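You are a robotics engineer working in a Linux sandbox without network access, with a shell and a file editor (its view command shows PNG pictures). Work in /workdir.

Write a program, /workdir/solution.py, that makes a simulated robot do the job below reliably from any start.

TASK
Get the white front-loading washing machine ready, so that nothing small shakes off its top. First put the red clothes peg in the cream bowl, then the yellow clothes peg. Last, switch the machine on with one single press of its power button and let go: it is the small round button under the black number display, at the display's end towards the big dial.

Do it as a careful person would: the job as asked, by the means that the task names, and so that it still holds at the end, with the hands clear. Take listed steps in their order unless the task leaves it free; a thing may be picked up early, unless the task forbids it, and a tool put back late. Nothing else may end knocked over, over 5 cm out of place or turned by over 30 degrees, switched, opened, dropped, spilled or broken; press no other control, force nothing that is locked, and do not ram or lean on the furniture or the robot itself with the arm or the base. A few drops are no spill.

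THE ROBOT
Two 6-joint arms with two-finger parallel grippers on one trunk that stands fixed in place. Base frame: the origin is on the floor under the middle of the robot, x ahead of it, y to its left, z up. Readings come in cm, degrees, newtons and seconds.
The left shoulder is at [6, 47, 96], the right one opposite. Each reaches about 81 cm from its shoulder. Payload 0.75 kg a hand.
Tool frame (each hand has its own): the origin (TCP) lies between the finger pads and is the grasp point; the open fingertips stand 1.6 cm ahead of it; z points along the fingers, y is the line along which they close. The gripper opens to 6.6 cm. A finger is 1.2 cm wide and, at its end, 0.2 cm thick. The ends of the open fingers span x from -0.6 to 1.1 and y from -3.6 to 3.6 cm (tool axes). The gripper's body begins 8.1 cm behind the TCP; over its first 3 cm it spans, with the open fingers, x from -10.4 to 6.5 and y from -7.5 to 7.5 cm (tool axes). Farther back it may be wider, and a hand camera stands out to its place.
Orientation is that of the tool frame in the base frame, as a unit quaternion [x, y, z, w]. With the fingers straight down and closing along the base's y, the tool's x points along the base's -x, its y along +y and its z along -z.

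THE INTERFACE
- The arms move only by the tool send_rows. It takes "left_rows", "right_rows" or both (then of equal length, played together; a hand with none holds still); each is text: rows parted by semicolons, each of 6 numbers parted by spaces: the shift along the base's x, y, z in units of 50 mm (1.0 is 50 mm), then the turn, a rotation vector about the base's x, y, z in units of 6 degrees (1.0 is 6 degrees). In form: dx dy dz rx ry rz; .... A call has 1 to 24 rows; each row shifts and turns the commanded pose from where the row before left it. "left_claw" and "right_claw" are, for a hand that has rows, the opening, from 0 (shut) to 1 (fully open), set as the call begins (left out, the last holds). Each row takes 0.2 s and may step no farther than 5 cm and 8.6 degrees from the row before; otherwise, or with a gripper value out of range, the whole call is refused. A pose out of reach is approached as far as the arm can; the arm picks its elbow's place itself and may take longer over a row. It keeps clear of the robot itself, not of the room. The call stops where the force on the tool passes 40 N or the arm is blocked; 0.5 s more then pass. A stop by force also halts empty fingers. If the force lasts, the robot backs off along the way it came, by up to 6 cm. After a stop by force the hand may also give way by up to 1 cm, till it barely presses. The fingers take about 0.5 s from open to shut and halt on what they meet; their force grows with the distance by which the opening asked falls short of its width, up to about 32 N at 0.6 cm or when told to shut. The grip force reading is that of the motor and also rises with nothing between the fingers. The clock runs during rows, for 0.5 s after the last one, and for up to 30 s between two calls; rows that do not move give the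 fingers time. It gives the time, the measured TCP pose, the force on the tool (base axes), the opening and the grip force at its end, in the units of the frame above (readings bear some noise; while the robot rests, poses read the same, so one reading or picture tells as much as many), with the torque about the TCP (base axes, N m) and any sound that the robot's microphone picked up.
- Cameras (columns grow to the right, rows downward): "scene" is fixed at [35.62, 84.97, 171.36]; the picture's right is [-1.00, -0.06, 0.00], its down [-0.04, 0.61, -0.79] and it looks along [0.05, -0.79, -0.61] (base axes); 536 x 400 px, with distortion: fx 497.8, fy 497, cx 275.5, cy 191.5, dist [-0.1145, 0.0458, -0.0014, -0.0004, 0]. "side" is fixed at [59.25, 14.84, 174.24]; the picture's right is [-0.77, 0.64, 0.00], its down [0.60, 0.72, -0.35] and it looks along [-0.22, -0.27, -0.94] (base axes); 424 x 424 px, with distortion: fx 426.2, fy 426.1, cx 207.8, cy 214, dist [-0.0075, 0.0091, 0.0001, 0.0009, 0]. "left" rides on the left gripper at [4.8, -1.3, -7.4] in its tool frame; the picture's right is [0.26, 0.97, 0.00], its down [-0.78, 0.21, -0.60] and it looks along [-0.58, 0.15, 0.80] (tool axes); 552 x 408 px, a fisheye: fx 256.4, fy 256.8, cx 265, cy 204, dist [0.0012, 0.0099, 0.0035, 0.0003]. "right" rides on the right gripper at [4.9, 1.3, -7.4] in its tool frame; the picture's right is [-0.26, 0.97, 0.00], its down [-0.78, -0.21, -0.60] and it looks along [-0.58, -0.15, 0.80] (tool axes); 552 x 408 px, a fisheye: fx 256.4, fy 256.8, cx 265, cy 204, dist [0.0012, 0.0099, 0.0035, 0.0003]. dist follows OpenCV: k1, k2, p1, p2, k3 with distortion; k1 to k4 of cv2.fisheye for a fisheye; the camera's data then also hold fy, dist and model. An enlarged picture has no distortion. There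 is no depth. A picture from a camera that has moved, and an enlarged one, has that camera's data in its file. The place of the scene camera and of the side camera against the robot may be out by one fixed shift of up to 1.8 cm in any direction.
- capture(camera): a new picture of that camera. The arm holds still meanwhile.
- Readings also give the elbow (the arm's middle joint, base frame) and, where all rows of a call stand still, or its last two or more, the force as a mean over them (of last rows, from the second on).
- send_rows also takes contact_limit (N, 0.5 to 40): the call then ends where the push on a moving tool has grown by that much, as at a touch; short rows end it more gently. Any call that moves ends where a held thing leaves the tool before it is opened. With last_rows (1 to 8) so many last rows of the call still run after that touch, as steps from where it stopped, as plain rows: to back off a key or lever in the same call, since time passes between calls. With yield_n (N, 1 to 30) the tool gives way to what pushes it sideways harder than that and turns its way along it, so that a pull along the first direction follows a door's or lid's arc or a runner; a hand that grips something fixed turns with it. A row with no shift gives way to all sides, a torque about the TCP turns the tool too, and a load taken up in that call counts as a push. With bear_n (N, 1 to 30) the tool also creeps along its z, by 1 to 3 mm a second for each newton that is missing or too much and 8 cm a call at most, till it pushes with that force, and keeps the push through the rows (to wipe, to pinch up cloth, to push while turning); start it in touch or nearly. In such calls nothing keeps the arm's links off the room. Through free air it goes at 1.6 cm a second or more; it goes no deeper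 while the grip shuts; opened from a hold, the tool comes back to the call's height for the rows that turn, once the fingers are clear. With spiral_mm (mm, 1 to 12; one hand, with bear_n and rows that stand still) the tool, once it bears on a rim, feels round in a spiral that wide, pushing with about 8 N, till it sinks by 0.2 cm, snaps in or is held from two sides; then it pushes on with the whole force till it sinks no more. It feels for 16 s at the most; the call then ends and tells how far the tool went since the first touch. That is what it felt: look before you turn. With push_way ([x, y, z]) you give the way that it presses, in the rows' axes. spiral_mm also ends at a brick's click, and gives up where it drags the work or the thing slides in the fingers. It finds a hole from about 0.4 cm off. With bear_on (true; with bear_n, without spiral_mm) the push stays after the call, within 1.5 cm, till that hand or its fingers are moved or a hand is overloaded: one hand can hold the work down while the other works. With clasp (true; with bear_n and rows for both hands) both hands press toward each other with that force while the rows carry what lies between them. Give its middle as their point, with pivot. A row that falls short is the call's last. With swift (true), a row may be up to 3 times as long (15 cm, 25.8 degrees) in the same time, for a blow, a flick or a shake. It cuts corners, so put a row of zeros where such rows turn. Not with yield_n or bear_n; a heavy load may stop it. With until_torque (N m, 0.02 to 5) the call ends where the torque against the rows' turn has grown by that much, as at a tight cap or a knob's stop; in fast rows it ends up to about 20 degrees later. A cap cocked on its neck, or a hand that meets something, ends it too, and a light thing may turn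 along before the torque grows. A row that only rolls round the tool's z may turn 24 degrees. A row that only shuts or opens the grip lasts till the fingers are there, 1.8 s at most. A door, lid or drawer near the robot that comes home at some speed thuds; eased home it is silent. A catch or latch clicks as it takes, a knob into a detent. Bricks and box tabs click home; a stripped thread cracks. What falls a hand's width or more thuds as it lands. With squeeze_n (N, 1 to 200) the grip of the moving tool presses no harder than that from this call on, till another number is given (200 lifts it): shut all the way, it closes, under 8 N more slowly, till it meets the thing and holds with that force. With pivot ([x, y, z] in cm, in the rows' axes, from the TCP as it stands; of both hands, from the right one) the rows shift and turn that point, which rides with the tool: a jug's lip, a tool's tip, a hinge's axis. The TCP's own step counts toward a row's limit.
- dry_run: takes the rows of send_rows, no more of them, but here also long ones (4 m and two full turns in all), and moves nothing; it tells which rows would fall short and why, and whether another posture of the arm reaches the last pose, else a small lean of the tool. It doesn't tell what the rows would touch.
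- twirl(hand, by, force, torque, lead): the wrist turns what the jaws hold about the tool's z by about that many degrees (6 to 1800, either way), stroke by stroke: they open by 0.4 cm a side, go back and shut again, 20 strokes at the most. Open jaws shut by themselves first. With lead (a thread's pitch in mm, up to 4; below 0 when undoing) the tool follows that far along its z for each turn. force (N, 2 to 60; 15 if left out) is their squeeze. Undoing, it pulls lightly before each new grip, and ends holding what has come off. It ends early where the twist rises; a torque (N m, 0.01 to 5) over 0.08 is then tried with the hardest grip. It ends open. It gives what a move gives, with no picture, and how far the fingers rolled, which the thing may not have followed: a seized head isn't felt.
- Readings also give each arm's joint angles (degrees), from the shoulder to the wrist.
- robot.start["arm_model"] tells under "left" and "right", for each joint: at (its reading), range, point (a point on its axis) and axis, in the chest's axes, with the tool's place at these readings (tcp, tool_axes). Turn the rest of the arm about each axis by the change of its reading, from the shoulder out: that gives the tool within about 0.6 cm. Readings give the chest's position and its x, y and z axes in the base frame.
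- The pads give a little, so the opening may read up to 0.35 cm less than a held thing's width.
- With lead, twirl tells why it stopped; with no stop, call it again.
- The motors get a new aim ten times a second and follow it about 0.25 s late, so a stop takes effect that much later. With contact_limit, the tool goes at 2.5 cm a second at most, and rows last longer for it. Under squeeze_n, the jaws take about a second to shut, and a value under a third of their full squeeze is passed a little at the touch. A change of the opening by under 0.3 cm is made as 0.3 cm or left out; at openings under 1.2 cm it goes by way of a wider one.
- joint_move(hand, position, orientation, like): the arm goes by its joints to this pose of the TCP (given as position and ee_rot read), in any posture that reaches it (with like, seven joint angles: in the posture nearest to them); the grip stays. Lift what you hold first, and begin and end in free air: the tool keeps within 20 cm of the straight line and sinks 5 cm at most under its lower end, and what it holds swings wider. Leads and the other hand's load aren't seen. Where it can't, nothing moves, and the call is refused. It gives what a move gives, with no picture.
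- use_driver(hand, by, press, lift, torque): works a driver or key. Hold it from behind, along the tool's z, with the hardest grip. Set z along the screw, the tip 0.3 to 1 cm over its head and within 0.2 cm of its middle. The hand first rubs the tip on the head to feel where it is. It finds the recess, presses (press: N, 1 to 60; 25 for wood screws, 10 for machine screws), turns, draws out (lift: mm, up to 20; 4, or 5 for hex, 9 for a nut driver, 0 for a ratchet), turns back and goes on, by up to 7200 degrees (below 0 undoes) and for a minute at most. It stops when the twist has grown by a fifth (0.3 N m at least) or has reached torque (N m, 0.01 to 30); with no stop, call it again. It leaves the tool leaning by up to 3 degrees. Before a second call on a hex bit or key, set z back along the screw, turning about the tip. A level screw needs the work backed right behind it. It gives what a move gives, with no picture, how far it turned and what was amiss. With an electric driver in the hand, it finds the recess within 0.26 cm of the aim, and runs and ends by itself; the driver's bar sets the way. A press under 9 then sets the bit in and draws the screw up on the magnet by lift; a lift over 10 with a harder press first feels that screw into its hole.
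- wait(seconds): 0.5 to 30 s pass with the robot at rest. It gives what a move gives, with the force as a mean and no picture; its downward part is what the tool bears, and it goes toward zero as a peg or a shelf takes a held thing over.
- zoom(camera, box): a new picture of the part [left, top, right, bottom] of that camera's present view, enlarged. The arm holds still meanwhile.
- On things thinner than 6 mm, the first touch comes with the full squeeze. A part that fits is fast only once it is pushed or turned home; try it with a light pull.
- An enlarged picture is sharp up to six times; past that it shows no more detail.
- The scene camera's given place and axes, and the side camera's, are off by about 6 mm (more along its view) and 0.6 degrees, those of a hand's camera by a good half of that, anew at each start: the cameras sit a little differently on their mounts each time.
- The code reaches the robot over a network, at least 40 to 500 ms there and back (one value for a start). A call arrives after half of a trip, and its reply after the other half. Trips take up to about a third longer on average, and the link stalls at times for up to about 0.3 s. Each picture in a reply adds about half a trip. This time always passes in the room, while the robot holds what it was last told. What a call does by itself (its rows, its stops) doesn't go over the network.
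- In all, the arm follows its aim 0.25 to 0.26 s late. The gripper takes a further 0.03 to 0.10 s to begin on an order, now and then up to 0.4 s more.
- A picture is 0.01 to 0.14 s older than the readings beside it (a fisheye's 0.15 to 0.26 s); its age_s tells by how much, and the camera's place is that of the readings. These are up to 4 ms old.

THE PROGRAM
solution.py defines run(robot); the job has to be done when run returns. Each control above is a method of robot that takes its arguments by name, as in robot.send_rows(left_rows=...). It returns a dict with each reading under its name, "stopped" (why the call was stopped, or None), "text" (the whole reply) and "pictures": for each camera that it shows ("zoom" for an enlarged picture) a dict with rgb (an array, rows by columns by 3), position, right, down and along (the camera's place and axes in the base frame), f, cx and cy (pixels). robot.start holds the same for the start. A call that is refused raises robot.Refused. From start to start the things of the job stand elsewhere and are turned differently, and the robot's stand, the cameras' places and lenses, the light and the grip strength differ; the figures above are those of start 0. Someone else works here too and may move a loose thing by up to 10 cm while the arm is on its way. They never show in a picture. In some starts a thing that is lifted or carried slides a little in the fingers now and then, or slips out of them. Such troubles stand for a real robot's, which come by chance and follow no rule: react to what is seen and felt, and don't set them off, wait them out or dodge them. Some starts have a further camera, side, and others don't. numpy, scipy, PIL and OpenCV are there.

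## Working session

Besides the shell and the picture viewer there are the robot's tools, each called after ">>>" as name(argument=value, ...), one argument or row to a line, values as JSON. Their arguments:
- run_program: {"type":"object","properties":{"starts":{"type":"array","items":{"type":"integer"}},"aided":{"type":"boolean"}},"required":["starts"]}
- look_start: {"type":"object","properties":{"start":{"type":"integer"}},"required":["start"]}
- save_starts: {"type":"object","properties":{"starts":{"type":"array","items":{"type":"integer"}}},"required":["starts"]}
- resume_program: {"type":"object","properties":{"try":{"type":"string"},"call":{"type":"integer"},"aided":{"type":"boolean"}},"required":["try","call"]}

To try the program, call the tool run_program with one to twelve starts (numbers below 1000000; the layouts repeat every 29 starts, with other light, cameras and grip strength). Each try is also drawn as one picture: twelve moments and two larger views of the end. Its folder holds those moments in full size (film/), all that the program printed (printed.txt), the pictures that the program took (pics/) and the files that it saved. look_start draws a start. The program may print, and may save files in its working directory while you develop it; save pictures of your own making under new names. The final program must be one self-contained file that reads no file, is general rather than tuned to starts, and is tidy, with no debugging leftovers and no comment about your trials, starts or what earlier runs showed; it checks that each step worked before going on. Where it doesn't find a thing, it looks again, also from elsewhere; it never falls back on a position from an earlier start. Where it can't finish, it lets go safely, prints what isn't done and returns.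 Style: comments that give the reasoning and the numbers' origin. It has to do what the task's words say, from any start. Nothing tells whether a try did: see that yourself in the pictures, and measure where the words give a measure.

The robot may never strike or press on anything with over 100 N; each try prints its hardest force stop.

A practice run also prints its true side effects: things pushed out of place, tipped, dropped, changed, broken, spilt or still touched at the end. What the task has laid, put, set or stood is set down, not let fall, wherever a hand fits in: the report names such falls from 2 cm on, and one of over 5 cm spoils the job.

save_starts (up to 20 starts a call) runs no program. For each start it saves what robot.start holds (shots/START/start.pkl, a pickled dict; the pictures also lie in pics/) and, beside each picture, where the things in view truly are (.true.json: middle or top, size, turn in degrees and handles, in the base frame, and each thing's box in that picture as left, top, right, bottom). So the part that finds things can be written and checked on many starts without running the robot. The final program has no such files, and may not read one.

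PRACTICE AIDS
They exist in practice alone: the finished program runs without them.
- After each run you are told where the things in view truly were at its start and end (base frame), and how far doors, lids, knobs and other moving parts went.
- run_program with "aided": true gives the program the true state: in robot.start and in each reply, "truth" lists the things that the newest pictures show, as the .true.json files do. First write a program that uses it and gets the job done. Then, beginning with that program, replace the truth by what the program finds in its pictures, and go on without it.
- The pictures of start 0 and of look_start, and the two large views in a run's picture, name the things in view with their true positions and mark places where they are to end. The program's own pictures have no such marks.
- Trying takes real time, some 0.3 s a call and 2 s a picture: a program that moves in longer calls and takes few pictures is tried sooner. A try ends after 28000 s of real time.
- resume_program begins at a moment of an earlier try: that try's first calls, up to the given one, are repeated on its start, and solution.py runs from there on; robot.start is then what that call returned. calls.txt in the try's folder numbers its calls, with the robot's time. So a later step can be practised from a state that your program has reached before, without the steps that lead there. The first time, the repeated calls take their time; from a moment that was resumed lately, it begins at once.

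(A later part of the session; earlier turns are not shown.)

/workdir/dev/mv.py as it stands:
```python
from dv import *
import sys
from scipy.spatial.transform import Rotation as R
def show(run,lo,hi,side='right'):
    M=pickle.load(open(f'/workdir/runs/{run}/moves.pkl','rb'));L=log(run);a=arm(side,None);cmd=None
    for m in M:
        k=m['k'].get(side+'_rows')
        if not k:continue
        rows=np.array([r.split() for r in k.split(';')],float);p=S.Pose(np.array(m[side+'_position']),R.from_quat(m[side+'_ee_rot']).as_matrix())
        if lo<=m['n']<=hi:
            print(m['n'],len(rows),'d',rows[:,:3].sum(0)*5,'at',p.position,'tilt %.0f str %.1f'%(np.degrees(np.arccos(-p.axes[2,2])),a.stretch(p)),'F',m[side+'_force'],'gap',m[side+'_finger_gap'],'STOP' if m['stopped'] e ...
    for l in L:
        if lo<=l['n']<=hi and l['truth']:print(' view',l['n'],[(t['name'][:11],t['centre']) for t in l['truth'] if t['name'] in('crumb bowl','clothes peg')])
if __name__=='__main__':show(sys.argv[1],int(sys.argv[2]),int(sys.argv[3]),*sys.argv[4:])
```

>>> run_program(
  starts=[7,11,22,2,3,6,8,10,12,13],
  aided=true,
)

```text
start 7: the program ran to its end; ended at 166 s after 107 calls; force stops 0; side effects: none; picture: runs/018_start7/film.png
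truly, at the start (base frame, cm): clothes peg middle [52.3, -28.8, 85.5], turned -57.0 degrees; crumb bowl middle [66.7, -22.7, 88.2], turned 44.0 degrees; clothes peg middle [56.4, -15.9, 85.5], turned -124.0 degrees; washing machine power button middle [39.2, -1.0, 76.0], slid to -0.0 (shut 0.0, open 0.2); right laundry drawer middle [50.8, -39.5, 129.6], slid to 0.0 (shut 0.0, open 21.8); washing machine start button middle [31.7, -8.4, 76.0], slid to -0.0 (shut 0.0, open 0.2); washing machine program dial middle [49.5, 10.6, 77.6], turned to 0.0 degrees (shut 0.0, open 315.0); clothes peg jaw middle [53.0, -28.4, 85.5], turned to -0.0 degrees (shut 0.0, open 14.0); clothes peg jaw middle [57.0, -16.5, 85.5], turned to -0.0 degrees (shut 0.0, open 14.0)
truly, at the end (base frame, cm): clothes peg middle [66.6, -22.9, 85.9], turned 24.0 degrees; crumb bowl middle [66.7, -22.7, 88.2], turned 44.0 degrees; clothes peg middle [66.9, -22.3, 87.0], turned -161.0 degrees; washing machine power button middle [39.2, -1.0, 76.0], slid to -0.0 (shut 0.0, open 0.2); washing machine start button middle [31.7, -8.4, 76.0], slid to -0.0 (shut 0.0, open 0.2); clothes peg jaw middle [67.1, -23.1, 86.9], turned to -0.0 degrees (shut 0.0, open 14.0); clothes peg jaw middle [66.4, -22.1, 85.9], turned to -0.0 degrees (shut 0.0, open 14.0); washing machine program dial middle [49.5, 10.6, 77.6], turned to 0.0 degrees (shut 0.0, open 315.0); right laundry drawer middle [50.8, -39.5, 129.6], slid to 0.0 (shut 0.0, open 21.8)
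truly, parts that move: washing machine power button slides from 0 (shut) to 2 (open) mm: -0 at the start, -0 to 1 on the way, -0 at the end; right laundry drawer slides from 0 (shut) to 218 (open) mm: 0 at the start, 0 to 0 on the way, 0 at the end; washing machine start button slides from 0 (shut) to 2 (open) mm: -0 at the start, -0 to -0 on the way, -0 at the end; washing machine program dial turns from 0 (shut) to 315 (open) degrees: 0 at the start, 0 to 0 on the way, 0 at the end; clothes peg jaw turns from 0 (shut) to 14 (open) degrees: -0 at the start, -0 to -0 on the way, -0 at the end; clothes peg jaw turns from 0 (shut) to 14 (open) degrees: -0 at the start, -0 to -0 on the way, -0 at the end; clothes peg jaw turns from 0 (shut) to 14 (open) degrees: -0 at the start, -0 to -0 on the way, -0 at the end; clothes peg jaw turns from 0 (shut) to 14 (open) degrees: -0 at the start, -0 to -0 on the way, -0 at the end
grasp r [ 53.1 -29.4] -58 [0.5, 0.0, 30.0, 0.0, 3.8] 0.0
   shut 1.09 True [-0.01  0.01 -0.11]
release 1.0 tilt 30 56.8
in r 6.5 
grasp y [ 57.6 -17.3] -125 [0.5, 180.0, 15.0, 0.0, 3.8] 0.0
   shut 1.14 True [ 0.16 -0.13  0.07]
release 1.5 tilt 26 57.2
in y 4.6 [0.28 0.31 0.45]
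  CALL 102 None click
   pressed 1 0.11 [-0.71  0.11 -0.28]
lit 0.48
Both pegs are in the bowl, and the machine is on.
calls 107 views 37

start 11: the program ran to its end; ended at 200 s after 104 calls; force stops 0; side effects: none; picture: runs/018_start11/film.png
truly, at the start (base frame, cm): clothes peg middle [54.5, -21.0, 85.5], turned -59.0 degrees; crumb bowl middle [62.1, -4.2, 88.2], turned 151.0 degrees; clothes peg middle [50.1, 3.6, 85.5], turned -58.0 degrees; washing machine power button middle [39.2, -1.0, 76.0], slid to -0.0 (shut 0.0, open 0.2); right laundry drawer middle [50.8, -39.5, 129.6], slid to 0.0 (shut 0.0, open 21.8); clothes peg jaw middle [50.9, 3.9, 85.5], turned to -0.0 degrees (shut 0.0, open 14.0); clothes peg jaw middle [55.3, -20.7, 85.5], turned to -0.0 degrees (shut 0.0, open 14.0); washing machine start button middle [31.7, -8.4, 76.0], slid to -0.0 (shut 0.0, open 0.2); washing machine program dial middle [49.5, 10.6, 77.6], turned to 0.0 degrees (shut 0.0, open 315.0); washing powder box middle [64.2, 17.8, 97.5], turned -135.0 degrees
truly, at the end (base frame, cm): clothes peg middle [62.2, -4.5, 86.0], turned 38.0 degrees; crumb bowl middle [62.1, -4.2, 88.2], turned 151.0 degrees; clothes peg middle [62.3, -3.3, 86.6], turned -142.0 degrees; washing machine power button middle [39.2, -1.0, 76.0], slid to -0.0 (shut 0.0, open 0.2); washing machine start button middle [31.7, -8.4, 76.0], slid to -0.0 (shut 0.0, open 0.2); washing machine program dial middle [49.5, 10.6, 77.6], turned to 0.0 degrees (shut 0.0, open 315.0); right laundry drawer middle [50.8, -39.5, 129.6], slid to 0.0 (shut 0.0, open 21.8); clothes peg jaw middle [62.1, -3.4, 87.4], turned to -0.0 degrees (shut 0.0, open 14.0); clothes peg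 jaw middle [61.8, -3.7, 85.9], turned to -0.0 degrees (shut 0.0, open 14.0); washing powder box middle [64.2, 17.8, 97.5], turned -135.0 degrees
truly, parts that move: washing machine power button slides from 0 (shut) to 2 (open) mm: -0 at the start, -0 to 0.9 on the way, -0 at the end; right laundry drawer slides from 0 (shut) to 218 (open) mm: 0 at the start, 0 to 0 on the way, 0 at the end; clothes peg jaw turns from 0 (shut) to 14 (open) degrees: -0 at the start, -0 to -0 on the way, -0 at the end; clothes peg jaw turns from 0 (shut) to 14 (open) degrees: -0 at the start, -0 to -0 on the way, -0 at the end; washing machine start button slides from 0 (shut) to 2 (open) mm: -0 at the start, -0 to -0 on the way, -0 at the end; washing machine program dial turns from 0 (shut) to 315 (open) degrees: 0 at the start, 0 to 0 on the way, 0 at the end; washing machine soap drawer slides from 0 (shut) to 200 (open) mm: 0 at the start, 0 to 0 on the way, 0 at the end; clothes peg jaw turns from 0 (shut) to 14 (open) degrees: -0 at the start, -0 to -0 on the way, -0 at the end
grasp r [ 54.8 -21.3] -59 [0.5, 0.0, 30.0, 0.0, 3.8] 0.0
   shut 1.09 True [-0.11 -0.09  0.07]
release 1.2 tilt 38 58.8
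in r 6.6 
grasp y [50.5  3.4] -58 [0.5, 130.0, 30.0, -6.0, 5.3] 0.0
   shut 1.14 True [-0.2   0.03  0.12]
bowl [61.89 -5.2 ] [62.14 -5.05] 0.46
release 1.7 tilt 44 57.5
in y 8.9 [0.25 0.29 0.54]
  CALL 99 None click
   pressed 1 0.05 [-0.66 -0.11 -0.32]
lit 0.39
Both pegs are in the bowl, and the machine is on.
calls 104 views 34

start 22: the program ran to its end; ended at 167 s after 107 calls; force stops 1, the hardest at 40 N; side effects: none; picture: runs/018_start22/film.png
truly, at the start (base frame, cm): clothes peg middle [53.0, -17.4, 85.5], turned 41.0 degrees; crumb bowl middle [69.7, -9.1, 88.2], turned -70.0 degrees; clothes peg middle [58.6, 2.4, 85.5], turned -26.0 degrees; washing machine power button middle [39.2, -1.0, 76.0], slid to -0.0 (shut 0.0, open 0.2); clothes peg jaw middle [52.6, -16.7, 85.5], turned to -0.0 degrees (shut 0.0, open 14.0); washing machine start button middle [31.7, -8.4, 76.0], slid to -0.0 (shut 0.0, open 0.2); right laundry drawer middle [50.8, -39.5, 129.6], slid to 0.0 (shut 0.0, open 21.8); clothes peg jaw middle [59.1, 3.1, 85.5], turned to -0.0 degrees (shut 0.0, open 14.0); washing machine program dial middle [49.5, 10.6, 77.6], turned to 0.0 degrees (shut 0.0, open 315.0)
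truly, at the end (base frame, cm): clothes peg middle [69.6, -8.8, 85.9], turned 36.0 degrees; crumb bowl middle [69.7, -9.1, 88.2], turned -70.0 degrees; clothes peg middle [70.1, -9.6, 85.9], turned 44.0 degrees; washing machine power button middle [39.2, -1.0, 76.0], slid to -0.0 (shut 0.0, open 0.2); washing machine start button middle [31.7, -8.4, 76.0], slid to -0.0 (shut 0.0, open 0.2); washing machine program dial middle [49.5, 10.6, 77.6], turned to 0.0 degrees (shut 0.0, open 315.0); right laundry drawer middle [50.8, -39.5, 129.6], slid to 0.0 (shut 0.0, open 21.8); clothes peg jaw middle [70.7, -10.1, 86.2], turned to -0.0 degrees (shut 0.0, open 14.0); clothes peg jaw middle [69.3, -8.1, 85.9], turned to -0.0 degrees (shut 0.0, open 14.0)
truly, parts that move: washing machine power button slides from 0 (shut) to 2 (open) mm: -0 at the start, -0 to 0.9 on the way, -0 at the end; clothes peg jaw turns from 0 (shut) to 14 (open) degrees: -0 at the start, -0 to -0 on the way, -0 at the end; washing machine start button slides from 0 (shut) to 2 (open) mm: -0 at the start, -0 to -0 on the way, -0 at the end; right laundry drawer slides from 0 (shut) to 218 (open) mm: 0 at the start, 0 to 0 on the way, 0 at the end; clothes peg jaw turns from 0 (shut) to 14 (open) degrees: -0 at the start, -0 to -0 on the way, -0 at the end; washing machine program dial turns from 0 (shut) to 315 (open) degrees: 0 at the start, 0 to 0 on the way, 0 at the end; washing machine soap drawer slides from 0 (shut) to 200 (open) mm: 0 at the start, 0 to 0 on the way, 0 at the end; clothes peg jaw turns from 0 (shut) to 14 (open) degrees: -0 at the start, -0 to -0 on the way, -0 at the end
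grasp r [ 52.4 -17. ] 41 [0.5, 0.0, 20.0, 0.0, 3.8] 0.0
   shut 1.09 True [ 0.25 -0.27 -0.06]
release 1.8 tilt 56 58.6
in r 5.1 
grasp y [58.8  3.1] -26 [0.5, 50.0, 50.0, 0.0, 5.3] 0.0
   shut 1.14 True [ 0.08  0.   -0.  ]
release 3.6 tilt 54 58.9
  CALL 77 stopped in row 6 (right hand): the force on the tool passed its limit  None
Trying again, since the right arm was stopped (stopped in row 6 (right hand): the force on the tool passed its limit at 40 N (the readings are from after the stop); the commanded pose is now the measured one).
in y 6.4 [0.28 0.31 0.49]
  CALL 102 None click
   pressed 1 0.09 [-0.64 -0.11 -0.32]
lit 0.47
Both pegs are in the bowl, and the machine is on.
calls 107 views 36

start 2: the program ran to its end; ended at 154 s after 108 calls; force stops 0; side effects: clothes peg was let fall 3 cm into its place; clothes peg was let fall 3 cm into its place; picture: runs/018_start2/film.png
truly, at the start (base frame, cm): clothes peg middle [52.8, -27.8, 85.5], turned -47.0 degrees; crumb bowl middle [72.1, -15.0, 88.2], turned -68.0 degrees; clothes peg middle [61.6, -6.1, 85.5], turned -150.0 degrees; washing machine power button middle [39.2, -1.0, 76.0], slid to -0.0 (shut 0.0, open 0.2); clothes peg jaw middle [53.5, -27.4, 85.5], turned to -0.0 degrees (shut 0.0, open 14.0); washing machine start button middle [31.7, -8.4, 76.0], slid to -0.0 (shut 0.0, open 0.2); right laundry drawer middle [50.8, -39.5, 129.6], slid to 0.0 (shut 0.0, open 21.8); washing machine program dial middle [49.5, 10.6, 77.6], turned to 0.0 degrees (shut 0.0, open 315.0); clothes peg jaw middle [61.9, -6.9, 85.5], turned to -0.0 degrees (shut 0.0, open 14.0)
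truly, at the end (base frame, cm): clothes peg middle [72.2, -15.4, 85.6], turned 31.0 degrees; crumb bowl middle [72.1, -15.0, 88.2], turned -68.0 degrees; clothes peg middle [71.7, -14.2, 85.9], turned -150.0 degrees; washing machine power button middle [39.2, -1.0, 76.0], slid to -0.0 (shut 0.0, open 0.2); washing machine start button middle [31.7, -8.4, 76.0], slid to -0.0 (shut 0.0, open 0.2); washing machine program dial middle [49.5, 10.6, 77.6], turned to 0.0 degrees (shut 0.0, open 315.0); right laundry drawer middle [50.8, -39.5, 129.6], slid to 0.0 (shut 0.0, open 21.8); clothes peg jaw middle [71.2, -13.6, 86.3], turned to -0.0 degrees (shut 0.0, open 14.0); clothes peg jaw middle [72.3, -15.2, 86.4], turned to -0.0 degrees (shut 0.0, open 14.0)
truly, parts that move: washing machine power button slides from 0 (shut) to 2 (open) mm: -0 at the start, -0 to 1.8 on the way, -0 at the end; clothes peg jaw turns from 0 (shut) to 14 (open) degrees: -0 at the start, -0 to -0 on the way, -0 at the end; washing machine start button slides from 0 (shut) to 2 (open) mm: -0 at the start, -0 to -0 on the way, -0 at the end; right laundry drawer slides from 0 (shut) to 218 (open) mm: 0 at the start, 0 to 0 on the way, 0 at the end; washing machine program dial turns from 0 (shut) to 315 (open) degrees: 0 at the start, 0 to 0 on the way, 0 at the end; clothes peg jaw turns from 0 (shut) to 14 (open) degrees: -0 at the start, -0 to -0 on the way, -0 at the end; washing machine soap drawer slides from 0 (shut) to 200 (open) mm: 0 at the start, 0 to 0 on the way, 0 at the end; clothes peg jaw turns from 0 (shut) to 14 (open) degrees: -0 at the start, -0 to -0 on the way, -0 at the end
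grasp r [ 52.6 -28. ] -47 [0.5, 0.0, 25.0, 0.0, 3.8] 0.0
   shut 1.08 True [-0.01 -0.13 -0.01]
release 1.7 tilt 50 59.0
in r 5.5 
grasp y [61.5 -6.7] -150 [0.5, 180.0, 35.0, 0.0, 3.8] 0.0
   shut 1.15 True [ 0.28 -0.33  0.12]
bowl [ 71.94 -15.55] [ 72.04 -15.55] 0.45
release 2.7 tilt 52 58.9
in y 5.7 [0.26 0.29 0.45]
  CALL 103 None click
   pressed 1 0.04 [-0.66  0.02 -0.29]
lit 0.39
Both pegs are in the bowl, and the machine is on.
calls 108 views 37

start 3: the program ran to its end; ended at 173 s after 107 calls; force stops 0; side effects: clothes peg was let fall 3 cm into its place; clothes peg was let fall 3 cm into its place; picture: runs/018_start3/film.png
truly, at the start (base frame, cm): clothes peg middle [51.6, -24.2, 85.5], turned 2.0 degrees; crumb bowl middle [75.2, -21.9, 88.2], turned -13.0 degrees; clothes peg middle [57.8, -8.6, 85.5], turned 152.0 degrees; washing machine power button middle [39.2, -1.0, 76.0], slid to -0.0 (shut 0.0, open 0.2); clothes peg jaw middle [51.7, -23.4, 85.5], turned to -0.0 degrees (shut 0.0, open 14.0); washing machine start button middle [31.7, -8.4, 76.0], slid to -0.0 (shut 0.0, open 0.2); right laundry drawer middle [50.8, -39.5, 129.6], slid to 0.0 (shut 0.0, open 21.8); clothes peg jaw middle [57.3, -9.3, 85.5], turned to -0.0 degrees (shut 0.0, open 14.0); washing machine program dial middle [49.5, 10.6, 77.6], turned to 0.0 degrees (shut 0.0, open 315.0)
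truly, at the end (base frame, cm): clothes peg middle [75.5, -22.5, 85.6], turned 46.0 degrees; crumb bowl middle [75.2, -21.9, 88.2], turned -13.0 degrees; clothes peg middle [74.8, -21.0, 86.6], turned -153.0 degrees; washing machine power button middle [39.2, -1.0, 76.0], slid to -0.0 (shut 0.0, open 0.2); washing machine start button middle [31.7, -8.4, 76.0], slid to -0.0 (shut 0.0, open 0.2); washing machine program dial middle [49.5, 10.6, 77.6], turned to 0.0 degrees (shut 0.0, open 315.0); right laundry drawer middle [50.8, -39.5, 129.6], slid to 0.0 (shut 0.0, open 21.8); clothes peg jaw middle [74.4, -20.4, 86.2], turned to -0.0 degrees (shut 0.0, open 14.0); clothes peg jaw middle [75.5, -22.3, 86.4], turned to -0.0 degrees (shut 0.0, open 14.0)
truly, parts that move: washing machine power button slides from 0 (shut) to 2 (open) mm: -0 at the start, -0 to 1.7 on the way, -0 at the end; clothes peg jaw turns from 0 (shut) to 14 (open) degrees: -0 at the start, -0 to -0 on the way, -0 at the end; washing machine start button slides from 0 (shut) to 2 (open) mm: -0 at the start, -0 to -0 on the way, -0 at the end; right laundry drawer slides from 0 (shut) to 218 (open) mm: 0 at the start, 0 to 0 on the way, 0 at the end; clothes peg jaw turns from 0 (shut) to 14 (open) degrees: -0 at the start, -0 to -0 on the way, -0 at the end; washing machine program dial turns from 0 (shut) to 315 (open) degrees: 0 at the start, 0 to 0 on the way, 0 at the end; washing machine soap drawer slides from 0 (shut) to 200 (open) mm: 0 at the start, 0 to 0 on the way, 0 at the end; clothes peg jaw turns from 0 (shut) to 14 (open) degrees: -0 at the start, -0 to -0 on the way, -0 at the end
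grasp r [ 52.  -23.3] 3 [0.5, 0.0, 15.0, 0.0, 3.8] 0.0
   shut 1.05 True [ 0.18 -0.55  0.07]
release 1.7 tilt 58 58.6
in r 6.7 
grasp y [57.6 -8.3] 153 [0.5, 195.0, 40.0, 0.0, 4.2] 0.0
   shut 1.16 True [ 0.1  -0.03  0.03]
release 3.3 tilt 56 59.0
in y 4.4 [0.25 0.29 0.42]
  CALL 102 None click
   pressed 1 0.13 [-0.75 -0.13 -0.35]
lit 0.42
Both pegs are in the bowl, and the machine is on.
calls 107 views 36

start 6: the program ran to its end; ended at 155 s after 110 calls; force stops 0; side effects: none; picture: runs/018_start6/film.png
truly, at the start (base frame, cm): clothes peg middle [45.9, -10.8, 85.5], turned -125.0 degrees; crumb bowl middle [64.7, -4.5, 88.2], turned -118.0 degrees; clothes peg middle [46.9, 1.2, 85.5], turned 8.0 degrees; washing machine power button middle [39.2, -1.0, 76.0], slid to -0.0 (shut 0.0, open 0.2); clothes peg jaw middle [46.5, -11.4, 85.5], turned to -0.0 degrees (shut 0.0, open 14.0); clothes peg jaw middle [47.0, 2.0, 85.5], turned to -0.0 degrees (shut 0.0, open 14.0); washing machine start button middle [31.7, -8.4, 76.0], slid to -0.0 (shut 0.0, open 0.2); washing machine program dial middle [49.5, 10.6, 77.6], turned to 0.0 degrees (shut 0.0, open 315.0); washing powder box middle [64.5, 17.5, 97.5], turned -135.0 degrees; right laundry drawer middle [50.8, -39.5, 129.6], slid to 0.0 (shut 0.0, open 21.8)
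truly, at the end (base frame, cm): clothes peg middle [56.7, -0.8, 85.9], turned -134.0 degrees; crumb bowl middle [57.2, -1.2, 88.2], turned -118.0 degrees; clothes peg middle [58.1, -1.8, 85.9], turned 45.0 degrees; washing machine power button middle [39.2, -1.0, 76.0], slid to -0.0 (shut 0.0, open 0.2); washing machine start button middle [31.7, -8.4, 76.0], slid to -0.0 (shut 0.0, open 0.2); washing machine program dial middle [49.5, 10.6, 77.6], turned to 0.0 degrees (shut 0.0, open 315.0); right laundry drawer middle [50.8, -39.5, 129.6], slid to 0.0 (shut 0.0, open 21.8); clothes peg jaw middle [57.2, -1.5, 85.9], turned to -0.0 degrees (shut 0.0, open 14.0); clothes peg jaw middle [58.2, -1.7, 86.7], turned to -0.0 degrees (shut 0.0, open 14.0); washing powder box middle [64.5, 17.5, 97.5], turned -135.0 degrees
truly, parts that move: washing machine power button slides from 0 (shut) to 2 (open) mm: -0 at the start, -0 to 2 on the way, -0 at the end; clothes peg jaw turns from 0 (shut) to 14 (open) degrees: -0 at the start, -0 to -0 on the way, -0 at the end; clothes peg jaw turns from 0 (shut) to 14 (open) degrees: -0 at the start, -0 to -0 on the way, -0 at the end; washing machine start button slides from 0 (shut) to 2 (open) mm: -0 at the start, -0 to -0 on the way, -0 at the end; washing machine program dial turns from 0 (shut) to 315 (open) degrees: 0 at the start, 0 to 0 on the way, 0 at the end; right laundry drawer slides from 0 (shut) to 218 (open) mm: 0 at the start, 0 to 0 on the way, 0 at the end; washing machine soap drawer slides from 0 (shut) to 200 (open) mm: 0 at the start, 0 to 0 on the way, 0 at the end; clothes peg jaw turns from 0 (shut) to 14 (open) degrees: -0 at the start, -0 to -0 on the way, -0 at the end
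bowl [66.09 -5.65] [58.09 -2.35] 0.38
grasp r [ 47.4 -11.8] -126 [0.5, 180.0, 30.0, 0.0, 3.8] 0.0
   shut 1.16 True [ 0.19 -0.17  0.09]
release 1.6 tilt 38 57.9
in r 5.3 
grasp y [48.3  1.1] 6 [0.5, 0.0, 35.0, 0.0, 3.8] 0.1
   shut 1.04 True [ 0.33 -0.2   0.06]
release 1.6 tilt 44 56.8
in y 7.0 [0.25 0.31 0.5 ]
  CALL 105 None click
   pressed 1 0.07 [-0.81  0.03 -0.44]
lit 0.45
Both pegs are in the bowl, and the machine is on.
calls 110 views 36

start 8: the program ran to its end; ended at 156 s after 104 calls; force stops 0; side effects: clothes peg was let fall 2 cm into its place; picture: runs/018_start8/film.png
truly, at the start (base frame, cm): clothes peg middle [51.6, -24.9, 85.5], turned -131.0 degrees; crumb bowl middle [68.5, -12.9, 88.2], turned 124.0 degrees; clothes peg middle [52.8, -8.2, 85.5], turned 140.0 degrees; washing machine power button middle [39.2, -8.0, 76.0], slid to -0.0 (shut 0.0, open 0.2); right laundry drawer middle [50.8, -46.6, 129.6], slid to 0.0 (shut 0.0, open 21.8); clothes peg jaw middle [52.1, -25.6, 85.5], turned to -0.0 degrees (shut 0.0, open 14.0); clothes peg jaw middle [52.2, -8.7, 85.5], turned to -0.0 degrees (shut 0.0, open 14.0); washing machine program dial middle [49.5, 3.5, 77.6], turned to 0.0 degrees (shut 0.0, open 315.0); washing machine start button middle [31.7, -15.5, 76.0], slid to -0.0 (shut 0.0, open 0.2)
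truly, at the end (base frame, cm): clothes peg middle [68.2, -12.9, 85.9], turned -146.0 degrees; crumb bowl middle [68.5, -12.9, 88.2], turned 124.0 degrees; clothes peg middle [69.0, -12.6, 86.6], turned -142.0 degrees; washing machine power button middle [39.2, -8.0, 76.0], slid to -0.0 (shut 0.0, open 0.2); washing machine start button middle [31.7, -15.5, 76.0], slid to -0.0 (shut 0.0, open 0.2); washing machine program dial middle [49.5, 3.5, 77.6], turned to 0.0 degrees (shut 0.0, open 315.0); clothes peg jaw middle [68.6, -13.6, 85.9], turned to -0.0 degrees (shut 0.0, open 14.0); clothes peg jaw middle [68.8, -12.7, 87.4], turned to -0.0 degrees (shut 0.0, open 14.0); right laundry drawer middle [50.8, -46.6, 129.6], slid to 0.0 (shut 0.0, open 21.8)
truly, parts that move: washing machine power button slides from 0 (shut) to 2 (open) mm: -0 at the start, -0 to 1.1 on the way, -0 at the end; right laundry drawer slides from 0 (shut) to 218 (open) mm: 0 at the start, 0 to 0 on the way, 0 at the end; clothes peg jaw turns from 0 (shut) to 14 (open) degrees: -0 at the start, -0 to -0 on the way, -0 at the end; clothes peg jaw turns from 0 (shut) to 14 (open) degrees: -0 at the start, -0 to -0 on the way, -0 at the end; washing machine program dial turns from 0 (shut) to 315 (open) degrees: 0 at the start, 0 to 0 on the way, 0 at the end; washing machine start button slides from 0 (shut) to 2 (open) mm: -0 at the start, -0 to -0 on the way, -0 at the end; washing machine soap drawer slides from 0 (shut) to 200 (open) mm: 0 at the start, 0 to 0 on the way, 0 at the end; clothes peg jaw turns from 0 (shut) to 14 (open) degrees: -0 at the start, -0 to -0 on the way, -0 at the end
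grasp r [ 52.2 -25.7] -132 [0.5, 180.0, 30.0, 0.0, 3.8] 0.0
   shut 1.15 True [ 0.18 -0.2   0.16]
release 1.9 tilt 48 58.2
in r 5.1 
grasp y [53.1 -8.8] 140 [0.5, 190.0, 50.0, 0.0, 4.1] 0.0
   shut 1.15 True [0.06 0.03 0.17]
release 2.5 tilt 42 58.9
in y 9.8 [0.26 0.29 0.58]
  CALL 99 None click
   pressed 1 0.07 [-0.66  0.   -0.23]
lit 0.4
Both pegs are in the bowl, and the machine is on.
calls 104 views 34

start 10: the program ran to its end; ended at 159 s after 107 calls; force stops 0; side effects: clothes peg was let fall 3 cm into its place; clothes peg was let fall 2 cm into its place; picture: runs/018_start10/film.png
truly, at the start (base frame, cm): clothes peg middle [52.7, -20.9, 85.5], turned 131.0 degrees; crumb bowl middle [72.2, -16.5, 88.2], turned 73.0 degrees; clothes peg middle [56.5, -7.5, 85.5], turned -74.0 degrees; washing machine power button middle [39.2, -1.0, 76.0], slid to -0.0 (shut 0.0, open 0.2); clothes peg jaw middle [52.0, -21.3, 85.5], turned to -0.0 degrees (shut 0.0, open 14.0); washing machine start button middle [31.7, -8.4, 76.0], slid to -0.0 (shut 0.0, open 0.2); right laundry drawer middle [50.8, -39.5, 129.6], slid to 0.0 (shut 0.0, open 21.8); clothes peg jaw middle [57.4, -7.4, 85.5], turned to -0.0 degrees (shut 0.0, open 14.0); washing machine program dial middle [49.5, 10.6, 77.6], turned to 0.0 degrees (shut 0.0, open 315.0)
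truly, at the end (base frame, cm): clothes peg middle [71.9, -16.1, 85.6], turned -152.0 degrees; crumb bowl middle [72.2, -16.5, 88.2], turned 73.0 degrees; clothes peg middle [71.4, -16.4, 86.8], turned -152.0 degrees; washing machine power button middle [39.2, -1.0, 76.0], slid to -0.0 (shut 0.0, open 0.2); washing machine start button middle [31.7, -8.4, 76.0], slid to -0.0 (shut 0.0, open 0.2); washing machine program dial middle [49.5, 10.6, 77.6], turned to 0.0 degrees (shut 0.0, open 315.0); right laundry drawer middle [50.8, -39.5, 129.6], slid to 0.0 (shut 0.0, open 21.8); clothes peg jaw middle [71.2, -16.6, 87.5], turned to -0.0 degrees (shut 0.0, open 14.0); clothes peg jaw middle [71.8, -16.3, 86.4], turned to -0.0 degrees (shut 0.0, open 14.0)
truly, parts that move: washing machine power button slides from 0 (shut) to 2 (open) mm: -0 at the start, -0 to 2 on the way, -0 at the end; clothes peg jaw turns from 0 (shut) to 14 (open) degrees: -0 at the start, -0 to -0 on the way, -0 at the end; washing machine start button slides from 0 (shut) to 2 (open) mm: -0 at the start, -0 to -0 on the way, -0 at the end; right laundry drawer slides from 0 (shut) to 218 (open) mm: 0 at the start, 0 to 0 on the way, 0 at the end; clothes peg jaw turns from 0 (shut) to 14 (open) degrees: -0 at the start, -0 to -0 on the way, -0 at the end; washing machine program dial turns from 0 (shut) to 315 (open) degrees: 0 at the start, 0 to 0 on the way, 0 at the end; washing machine soap drawer slides from 0 (shut) to 200 (open) mm: 0 at the start, 0 to 0 on the way, 0 at the end; clothes peg jaw turns from 0 (shut) to 14 (open) degrees: -0 at the start, -0 to -0 on the way, -0 at the end
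grasp r [ 53.5 -21.8] 131 [0.5, 180.0, 10.0, 0.0, 3.8] 0.0
   shut 1.15 True [-0.01 -0.1   0.28]
release 1.9 tilt 54 58.9
in r 5.9 
grasp y [58.2 -8. ] -74 [0.5, 155.0, 40.0, 0.0, 4.6] 0.0
   shut 1.12 True [0.09 0.02 0.24]
release 3.2 tilt 56 58.6
in y 8.1 [0.26 0.28 0.56]
  CALL 102 None click
   pressed 1 0.05 [-0.58 -0.02 -0.35]
lit 0.47
Both pegs are in the bowl, and the machine is on.
calls 107 views 37

start 12: the program ran to its end; ended at 162 s after 111 calls; force stops 4, the hardest at 40 N; side effects: clothes peg was let fall 3 cm into its place; picture: runs/018_start12/film.png
truly, at the start (base frame, cm): clothes peg middle [52.0, -28.2, 85.5], turned 149.0 degrees; crumb bowl middle [71.0, -15.6, 88.2], turned 125.0 degrees; clothes peg middle [61.2, 3.6, 85.5], turned 57.0 degrees; washing machine power button middle [39.2, -1.0, 76.0], slid to -0.0 (shut 0.0, open 0.2); clothes peg jaw middle [51.5, -28.8, 85.5], turned to -0.0 degrees (shut 0.0, open 14.0); washing machine start button middle [31.7, -8.4, 76.0], slid to -0.0 (shut 0.0, open 0.2); right laundry drawer middle [50.8, -39.5, 129.6], slid to 0.0 (shut 0.0, open 21.8); washing machine program dial middle [49.5, 10.6, 77.6], turned to 0.0 degrees (shut 0.0, open 315.0); clothes peg jaw middle [60.6, 4.1, 85.5], turned to -0.0 degrees (shut 0.0, open 14.0)
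truly, at the end (base frame, cm): clothes peg middle [64.0, -17.6, 85.9], turned -146.0 degrees; crumb bowl middle [64.6, -18.4, 88.2], turned 125.0 degrees; clothes peg middle [65.0, -19.3, 85.6], turned 27.0 degrees; washing machine power button middle [39.2, -1.0, 76.0], slid to -0.0 (shut 0.0, open 0.2); clothes peg jaw middle [64.3, -18.3, 85.9], turned to -0.0 degrees (shut 0.0, open 14.0); clothes peg jaw middle [65.1, -19.1, 86.4], turned to -0.0 degrees (shut 0.0, open 14.0); washing machine start button middle [31.7, -8.4, 76.0], slid to -0.0 (shut 0.0, open 0.2); washing machine program dial middle [49.5, 10.6, 77.6], turned to 0.0 degrees (shut 0.0, open 315.0); right laundry drawer middle [50.8, -39.5, 129.6], slid to 0.0 (shut 0.0, open 21.8)
truly, parts that move: washing machine power button slides from 0 (shut) to 2 (open) mm: -0 at the start, -0 to 2 on the way, -0 at the end; clothes peg jaw turns from 0 (shut) to 14 (open) degrees: -0 at the start, -0 to -0 on the way, -0 at the end; washing machine start button slides from 0 (shut) to 2 (open) mm: -0 at the start, -0 to -0 on the way, -0 at the end; right laundry drawer slides from 0 (shut) to 218 (open) mm: 0 at the start, 0 to 0 on the way, 0 at the end; washing machine program dial turns from 0 (shut) to 315 (open) degrees: 0 at the start, 0 to 0 on the way, 0 at the end; clothes peg jaw turns from 0 (shut) to 14 (open) degrees: -0 at the start, -0 to -0 on the way, -0 at the end; washing machine soap drawer slides from 0 (shut) to 200 (open) mm: 0 at the start, 0 to 0 on the way, 0 at the end; clothes peg jaw turns from 0 (shut) to 14 (open) degrees: -0 at the start, -0 to -0 on the way, -0 at the end
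bowl [ 71.39 -16.2 ] [ 64.69 -19.  ] 0.46
grasp r [ 51.6 -29. ] 149 [0.5, 180.0, 30.0, 0.0, 3.8] 0.0
   shut 1.18 True [ 0.07 -0.26  0.1 ]
release 1.1 tilt 26 56.9
in r 6.0 
grasp y [61.1  3.3] 57 [-1.0, 0.0, 50.0, 0.0, 3.8] 0.0
   shut 1.04 True [ 0.09 -0.38  0.09]
  CALL 68 stopped in row 5 (right hand): the force on the tool passed its limit  None
Trying again, since the right arm was stopped (stopped in row 5 (right hand): the force on the tool passed its limit at 40 N (the readings are from after the stop); the commanded pose is now the measured one).
  CALL 69 stopped in row 7 (right hand): the force on the tool passed its limit  None
Trying again, since the right arm was stopped (stopped in row 7 (right hand): the force on the tool passed its limit at 40 N (the readings are from after the stop); the commanded pose is now the measured one).
  CALL 70 stopped in row 6 (right hand): the force on the tool passed its limit  None
Trying again, since the right arm was stopped (stopped in row 6 (right hand): the force on the tool passed its limit at 40 N (the readings are from after the stop); the commanded pose is now the measured one).
  CALL 72 stopped in row 3 (right hand): the force on the tool passed its limit  None
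Trying again, since the right arm was stopped (stopped in row 3 (right hand): the force on the tool passed its limit at 40 N (the readings are from after the stop); the commanded pose is now the measured one).
release 1.5 tilt 32 54.7
in y 7.0 [0.26 0.3  0.55]
  CALL 106 None click
   pressed 1 0.03 [-0.53  0.05 -0.28]
lit 0.52
Both pegs are in the bowl, and the machine is on.
calls 111 views 37

start 13: the program ran to its end; ended at 168 s after 104 calls; force stops 0; side effects: none; picture: runs/018_start13/film.png
truly, at the start (base frame, cm): clothes peg middle [50.0, -20.1, 85.5], turned 38.0 degrees; crumb bowl middle [68.9, -15.6, 88.2], turned 153.0 degrees; clothes peg middle [60.3, -2.1, 85.5], turned 42.0 degrees; washing machine power button middle [39.2, -1.0, 76.0], slid to -0.0 (shut 0.0, open 0.2); clothes peg jaw middle [49.6, -19.4, 85.5], turned to -0.0 degrees (shut 0.0, open 14.0); right laundry drawer middle [50.8, -39.5, 129.6], slid to 0.0 (shut 0.0, open 21.8); washing machine start button middle [31.7, -8.4, 76.0], slid to -0.0 (shut 0.0, open 0.2); washing machine program dial middle [49.5, 10.6, 77.6], turned to 0.0 degrees (shut 0.0, open 315.0); clothes peg jaw middle [59.9, -1.4, 85.5], turned to -0.0 degrees (shut 0.0, open 14.0)
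truly, at the end (base frame, cm): clothes peg middle [69.0, -15.9, 85.9], turned 22.0 degrees; crumb bowl middle [68.9, -15.6, 88.2], turned 153.0 degrees; clothes peg middle [69.6, -16.4, 85.9], turned 27.0 degrees; washing machine power button middle [39.2, -1.0, 76.0], slid to -0.0 (shut 0.0, open 0.2); washing machine start button middle [31.7, -8.4, 76.0], slid to -0.0 (shut 0.0, open 0.2); washing machine program dial middle [49.5, 10.6, 77.6], turned to 0.0 degrees (shut 0.0, open 315.0); right laundry drawer middle [50.8, -39.5, 129.6], slid to 0.0 (shut 0.0, open 21.8); clothes peg jaw middle [68.8, -15.0, 85.9], turned to -0.0 degrees (shut 0.0, open 14.0); clothes peg jaw middle [69.8, -16.4, 86.7], turned to -0.0 degrees (shut 0.0, open 14.0)
truly, parts that move: washing machine power button slides from 0 (shut) to 2 (open) mm: -0 at the start, -0 to 1.5 on the way, -0 at the end; clothes peg jaw turns from 0 (shut) to 14 (open) degrees: -0 at the start, -0 to -0 on the way, -0 at the end; right laundry drawer slides from 0 (shut) to 218 (open) mm: 0 at the start, 0 to 0 on the way, 0 at the end; washing machine start button slides from 0 (shut) to 2 (open) mm: -0 at the start, -0 to -0 on the way, -0 at the end; washing machine program dial turns from 0 (shut) to 315 (open) degrees: 0 at the start, 0 to 0 on the way, 0 at the end; clothes peg jaw turns from 0 (shut) to 14 (open) degrees: -0 at the start, -0 to -0 on the way, -0 at the end; washing machine soap drawer slides from 0 (shut) to 200 (open) mm: 0 at the start, 0 to 0 on the way, 0 at the end; clothes peg jaw turns from 0 (shut) to 14 (open) degrees: -0 at the start, -0 to -0 on the way, -0 at the end
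grasp r [ 50.  -19.8] 38 [0.5, 0.0, 30.0, 0.0, 3.8] 0.0
   shut 1.07 True [ 0.2  -0.25  0.12]
release 1.4 tilt 44 58.3
in r 6.4 
grasp y [60.2 -1.8] 42 [0.5, 0.0, 45.0, 0.0, 3.8] 0.0
   shut 1.07 True [ 0.21 -0.27  0.11]
bowl [ 69.44 -15.75] [ 69.44 -16.  ] 0.44
release 2.3 tilt 42 58.5
in y 6.6 [0.24 0.29 0.5 ]
  CALL 99 None click
   pressed 1 0 [-0.61 -0.11 -0.18]
lit 0.45
Both pegs are in the bowl, and the machine is on.
calls 104 views 37
```

```bash
cd /workdir; ls runs | tail -11; cat dev/src/*.py dev/harness.py | diff - solution.py && echo same; cd dev; echo START12; python3 mv.py 018_start12 18 24 | cut -c1-170;  python3 mv.py 018_start12 52 74 | cut -c1-170 | grep -v view; echo START22; python3 mv.py 018_start22 69 80 | cut -c1-170 | grep -v view; echo START6; python3 mv.py 018_start6 17 26 | cut -c1-170
```

```text
017_start7
018_start10
018_start11
018_start12
018_start13
018_start2
018_start22
018_start3
018_start6
018_start7
018_start8
same
START12
21 11 d [15.66 10.51 -1.34] at [ 64.96 -18.97  97.57] tilt 43 str 54.2 F [-24.3, -11.1, -3.7] gap 6.61  
23 5 d [-6.63 -2.92 -0.01] at [ 58.73 -21.63  95.9 ] tilt 41 str 47.9 F [21.2, 9.6, -0.4] gap 6.61  
 view 18 [('clothes peg', [52.0, -28.2, 85.5]), ('crumb bowl', [71.0, -15.6, 88.2]), ('clothes peg', [61.2, 3.6, 85.5])]
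 view 19 [('clothes peg', [52.0, -28.2, 85.5]), ('crumb bowl', [71.0, -15.6, 88.2]), ('clothes peg', [61.2, 3.6, 85.5])]
 view 22 [('clothes peg', [52.0, -28.2, 85.5]), ('crumb bowl', [64.6, -18.4, 88.2]), ('clothes peg', [61.2, 3.6, 85.5])]
 view 24 [('clothes peg', [52.0, -28.2, 85.5]), ('crumb bowl', [64.6, -18.4, 88.2]), ('clothes peg', [61.2, 3.6, 85.5])]
52 4 d [-4.15 -2.25 -1.03] at [ 60.88 -20.34  95.57] tilt 40 str 50.3 F [22.6, 11.7, -0.1] gap 6.55  
54 11 d [-4.59 16.56 -2.16] at [56.31 -4.22 95.36] tilt 51 str 52.8 F [-19.7, -14.3, -1.0] gap 6.55  
57 11 d [ 2.19  3.47 -4.47] at [58.34 -0.56 91.3 ] tilt 52 str 55.6 F [4.8, 2.4, 6.7] gap 3.75  
60 10 d [ 1.8   2.96 -2.65] at [60.29  2.48 88.64] tilt 52 str 58.8 F [2.6, 2.3, 6.3] gap 3.75  
61 2 d [ 0.   0.  -0.3] at [60.26  2.47 88.11] tilt 51 str 58.7 F [9.6, 5.3, 4.4] gap 3.75  
62 2 d [ 0.   0.  -0.3] at [60.17  2.43 87.67] tilt 51 str 58.6 F [9.4, 6.9, 4.3] gap 3.75  
63 2 d [ 0.   0.  -0.3] at [60.18  2.45 87.57] tilt 51 str 58.6 F [-3.7, -3.2, 4.5] gap 3.75  
64 2 d [ 0.   0.  -0.3] at [60.22  2.46 87.42] tilt 52 str 58.6 F [9.6, 6.4, 6.3] gap 3.72  
65 2 d [0.   0.   0.26] at [60.22  2.46 87.42] tilt 52 str 58.6 F [11.2, 6.6, 5.8] gap 3.72  
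66 5 d [0. 0. 0.] at [60.46  2.2  87.41] tilt 52 str 58.6 F [-7.8, -6.8, 2.7] gap 1.04  
67 6 d [0. 0. 3.] at [60.    2.11 88.01] tilt 49 str 58.8 F [-13.5, -9.9, -5.2] gap 1.04  
68 11 d [0.07 0.05 9.32] at [60.1   2.22 89.69] tilt 51 str 58.8 F [9.6, 7.6, 3.3] gap 1.04 STOP 
69 12 d [ 0.14  0.11 10.11] at [60.03  2.27 91.38] tilt 52 str 58.7 F [-4.6, -3.2, 3.4] gap 1.04 STOP 
70 10 d [0.04 0.03 8.35] at [60.04  2.22 92.92] tilt 53 str 58.6 F [-16.6, -12.3, 0.8] gap 1.04 STOP 
71 9 d [-0.03 -0.02  6.85] at [60.18  2.25 96.27] tilt 56 str 58.6 F [19.6, 16.0, -2.9] gap 1.04  
72 15 d [ -1.35 -23.67  -1.21] at [60.19  1.87 96.8 ] tilt 56 str 58.4 F [-24.8, -18.6, -2.8] gap 1.04 STOP 
73 19 d [ -1.53 -23.34   1.76] at [ 58.8  -20.81  97.54] tilt 42 str 48.4 F [19.4, 10.6, -2.1] gap 1.04  
START22
69 10 d [  4.57 -15.59  -1.24] at [ 63.62 -12.34  95.48] tilt 41 str 56.1 F [21.4, 14.5, -2.4] gap 1.12  
71 5 d [ 5.86  3.5  -2.18] at [69.2  -9.1  95.17] tilt 54 str 58.6 F [-25.4, -14.0, -0.5] gap 1.12  
73 7 d [ 0.49  0.3  -3.15] at [70.   -8.71 92.85] tilt 55 str 58.8 F [6.8, 4.2, 5.8] gap 1.12  
74 10 d [0.23 0.01 0.02] at [70.16 -8.77 92.77] tilt 55 str 59.0 F [1.5, 1.3, 4.1] gap 1.12  
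75 4 d [ 0.17  0.1  -1.84] at [70.29 -8.67 90.62] tilt 54 str 58.9 F [-9.8, -4.9, 3.8] gap 1.12  
76 5 d [0. 0. 0.] at [70.29 -8.67 90.61] tilt 54 str 58.9 F [-1.5, -1.2, -0.8] gap 2.42  
77 10 d [0.06 0.04 8.47] at [70.26 -8.71 91.66] tilt 55 str 58.8 F [-28.6, -17.1, -0.3] gap 2.42 STOP 
78 10 d [0.04 0.02 7.87] at [70.5  -8.57 96.11] tilt 59 str 59.0 F [3.7, 2.1, -5.7] gap 2.42  
79 6 d [-5.22 -3.06 -1.68] at [ 65.5  -11.76  95.65] tilt 42 str 57.7 F [28.1, 15.5, -0.5] gap 6.58  
START6
17 12 d [ 4.5  -3.03 -0.45] at [ 49.29 -29.85  98.51] tilt 48 str 35.5 F [6.5, 2.1, 2.1] gap 6.6  
20 14 d [10.61 20.35 -1.33] at [59.71 -9.57 96.96] tilt 41 str 54.9 F [-20.8, -14.4, -4.2] gap 6.6  
22 6 d [-7.53  2.6  -0.01] at [52.24 -6.68 95.02] tilt 39 str 51.0 F [18.8, 15.6, -0.7] gap 6.6  
24 13 d [-8.07 -8.21 -1.98] at [ 43.95 -14.89  95.17] tilt 30 str 43.9 F [8.1, 6.4, 2.9] gap 6.6  
 view 18 [('clothes peg', [45.9, -10.8, 85.5]), ('crumb bowl', [64.7, -4.5, 88.2]), ('clothes peg', [46.9, 1.2, 85.5])]
 view 21 [('clothes peg', [45.9, -10.8, 85.5]), ('crumb bowl', [57.2, -1.2, 88.2]), ('clothes peg', [46.9, 1.2, 85.5])]
 view 23 [('clothes peg', [45.9, -10.8, 85.5]), ('crumb bowl', [57.2, -1.2, 88.2]), ('clothes peg', [46.9, 1.2, 85.5])]
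 view 25 [('clothes peg', [45.9, -10.8, 85.5]), ('crumb bowl', [57.2, -1.2, 88.2]), ('clothes peg', [46.9, 1.2, 85.5])]
 view 26 [('clothes peg', [45.9, -10.8, 85.5]), ('crumb bowl', [57.2, -1.2, 88.2]), ('clothes peg', [46.9, 1.2, 85.5])]
```

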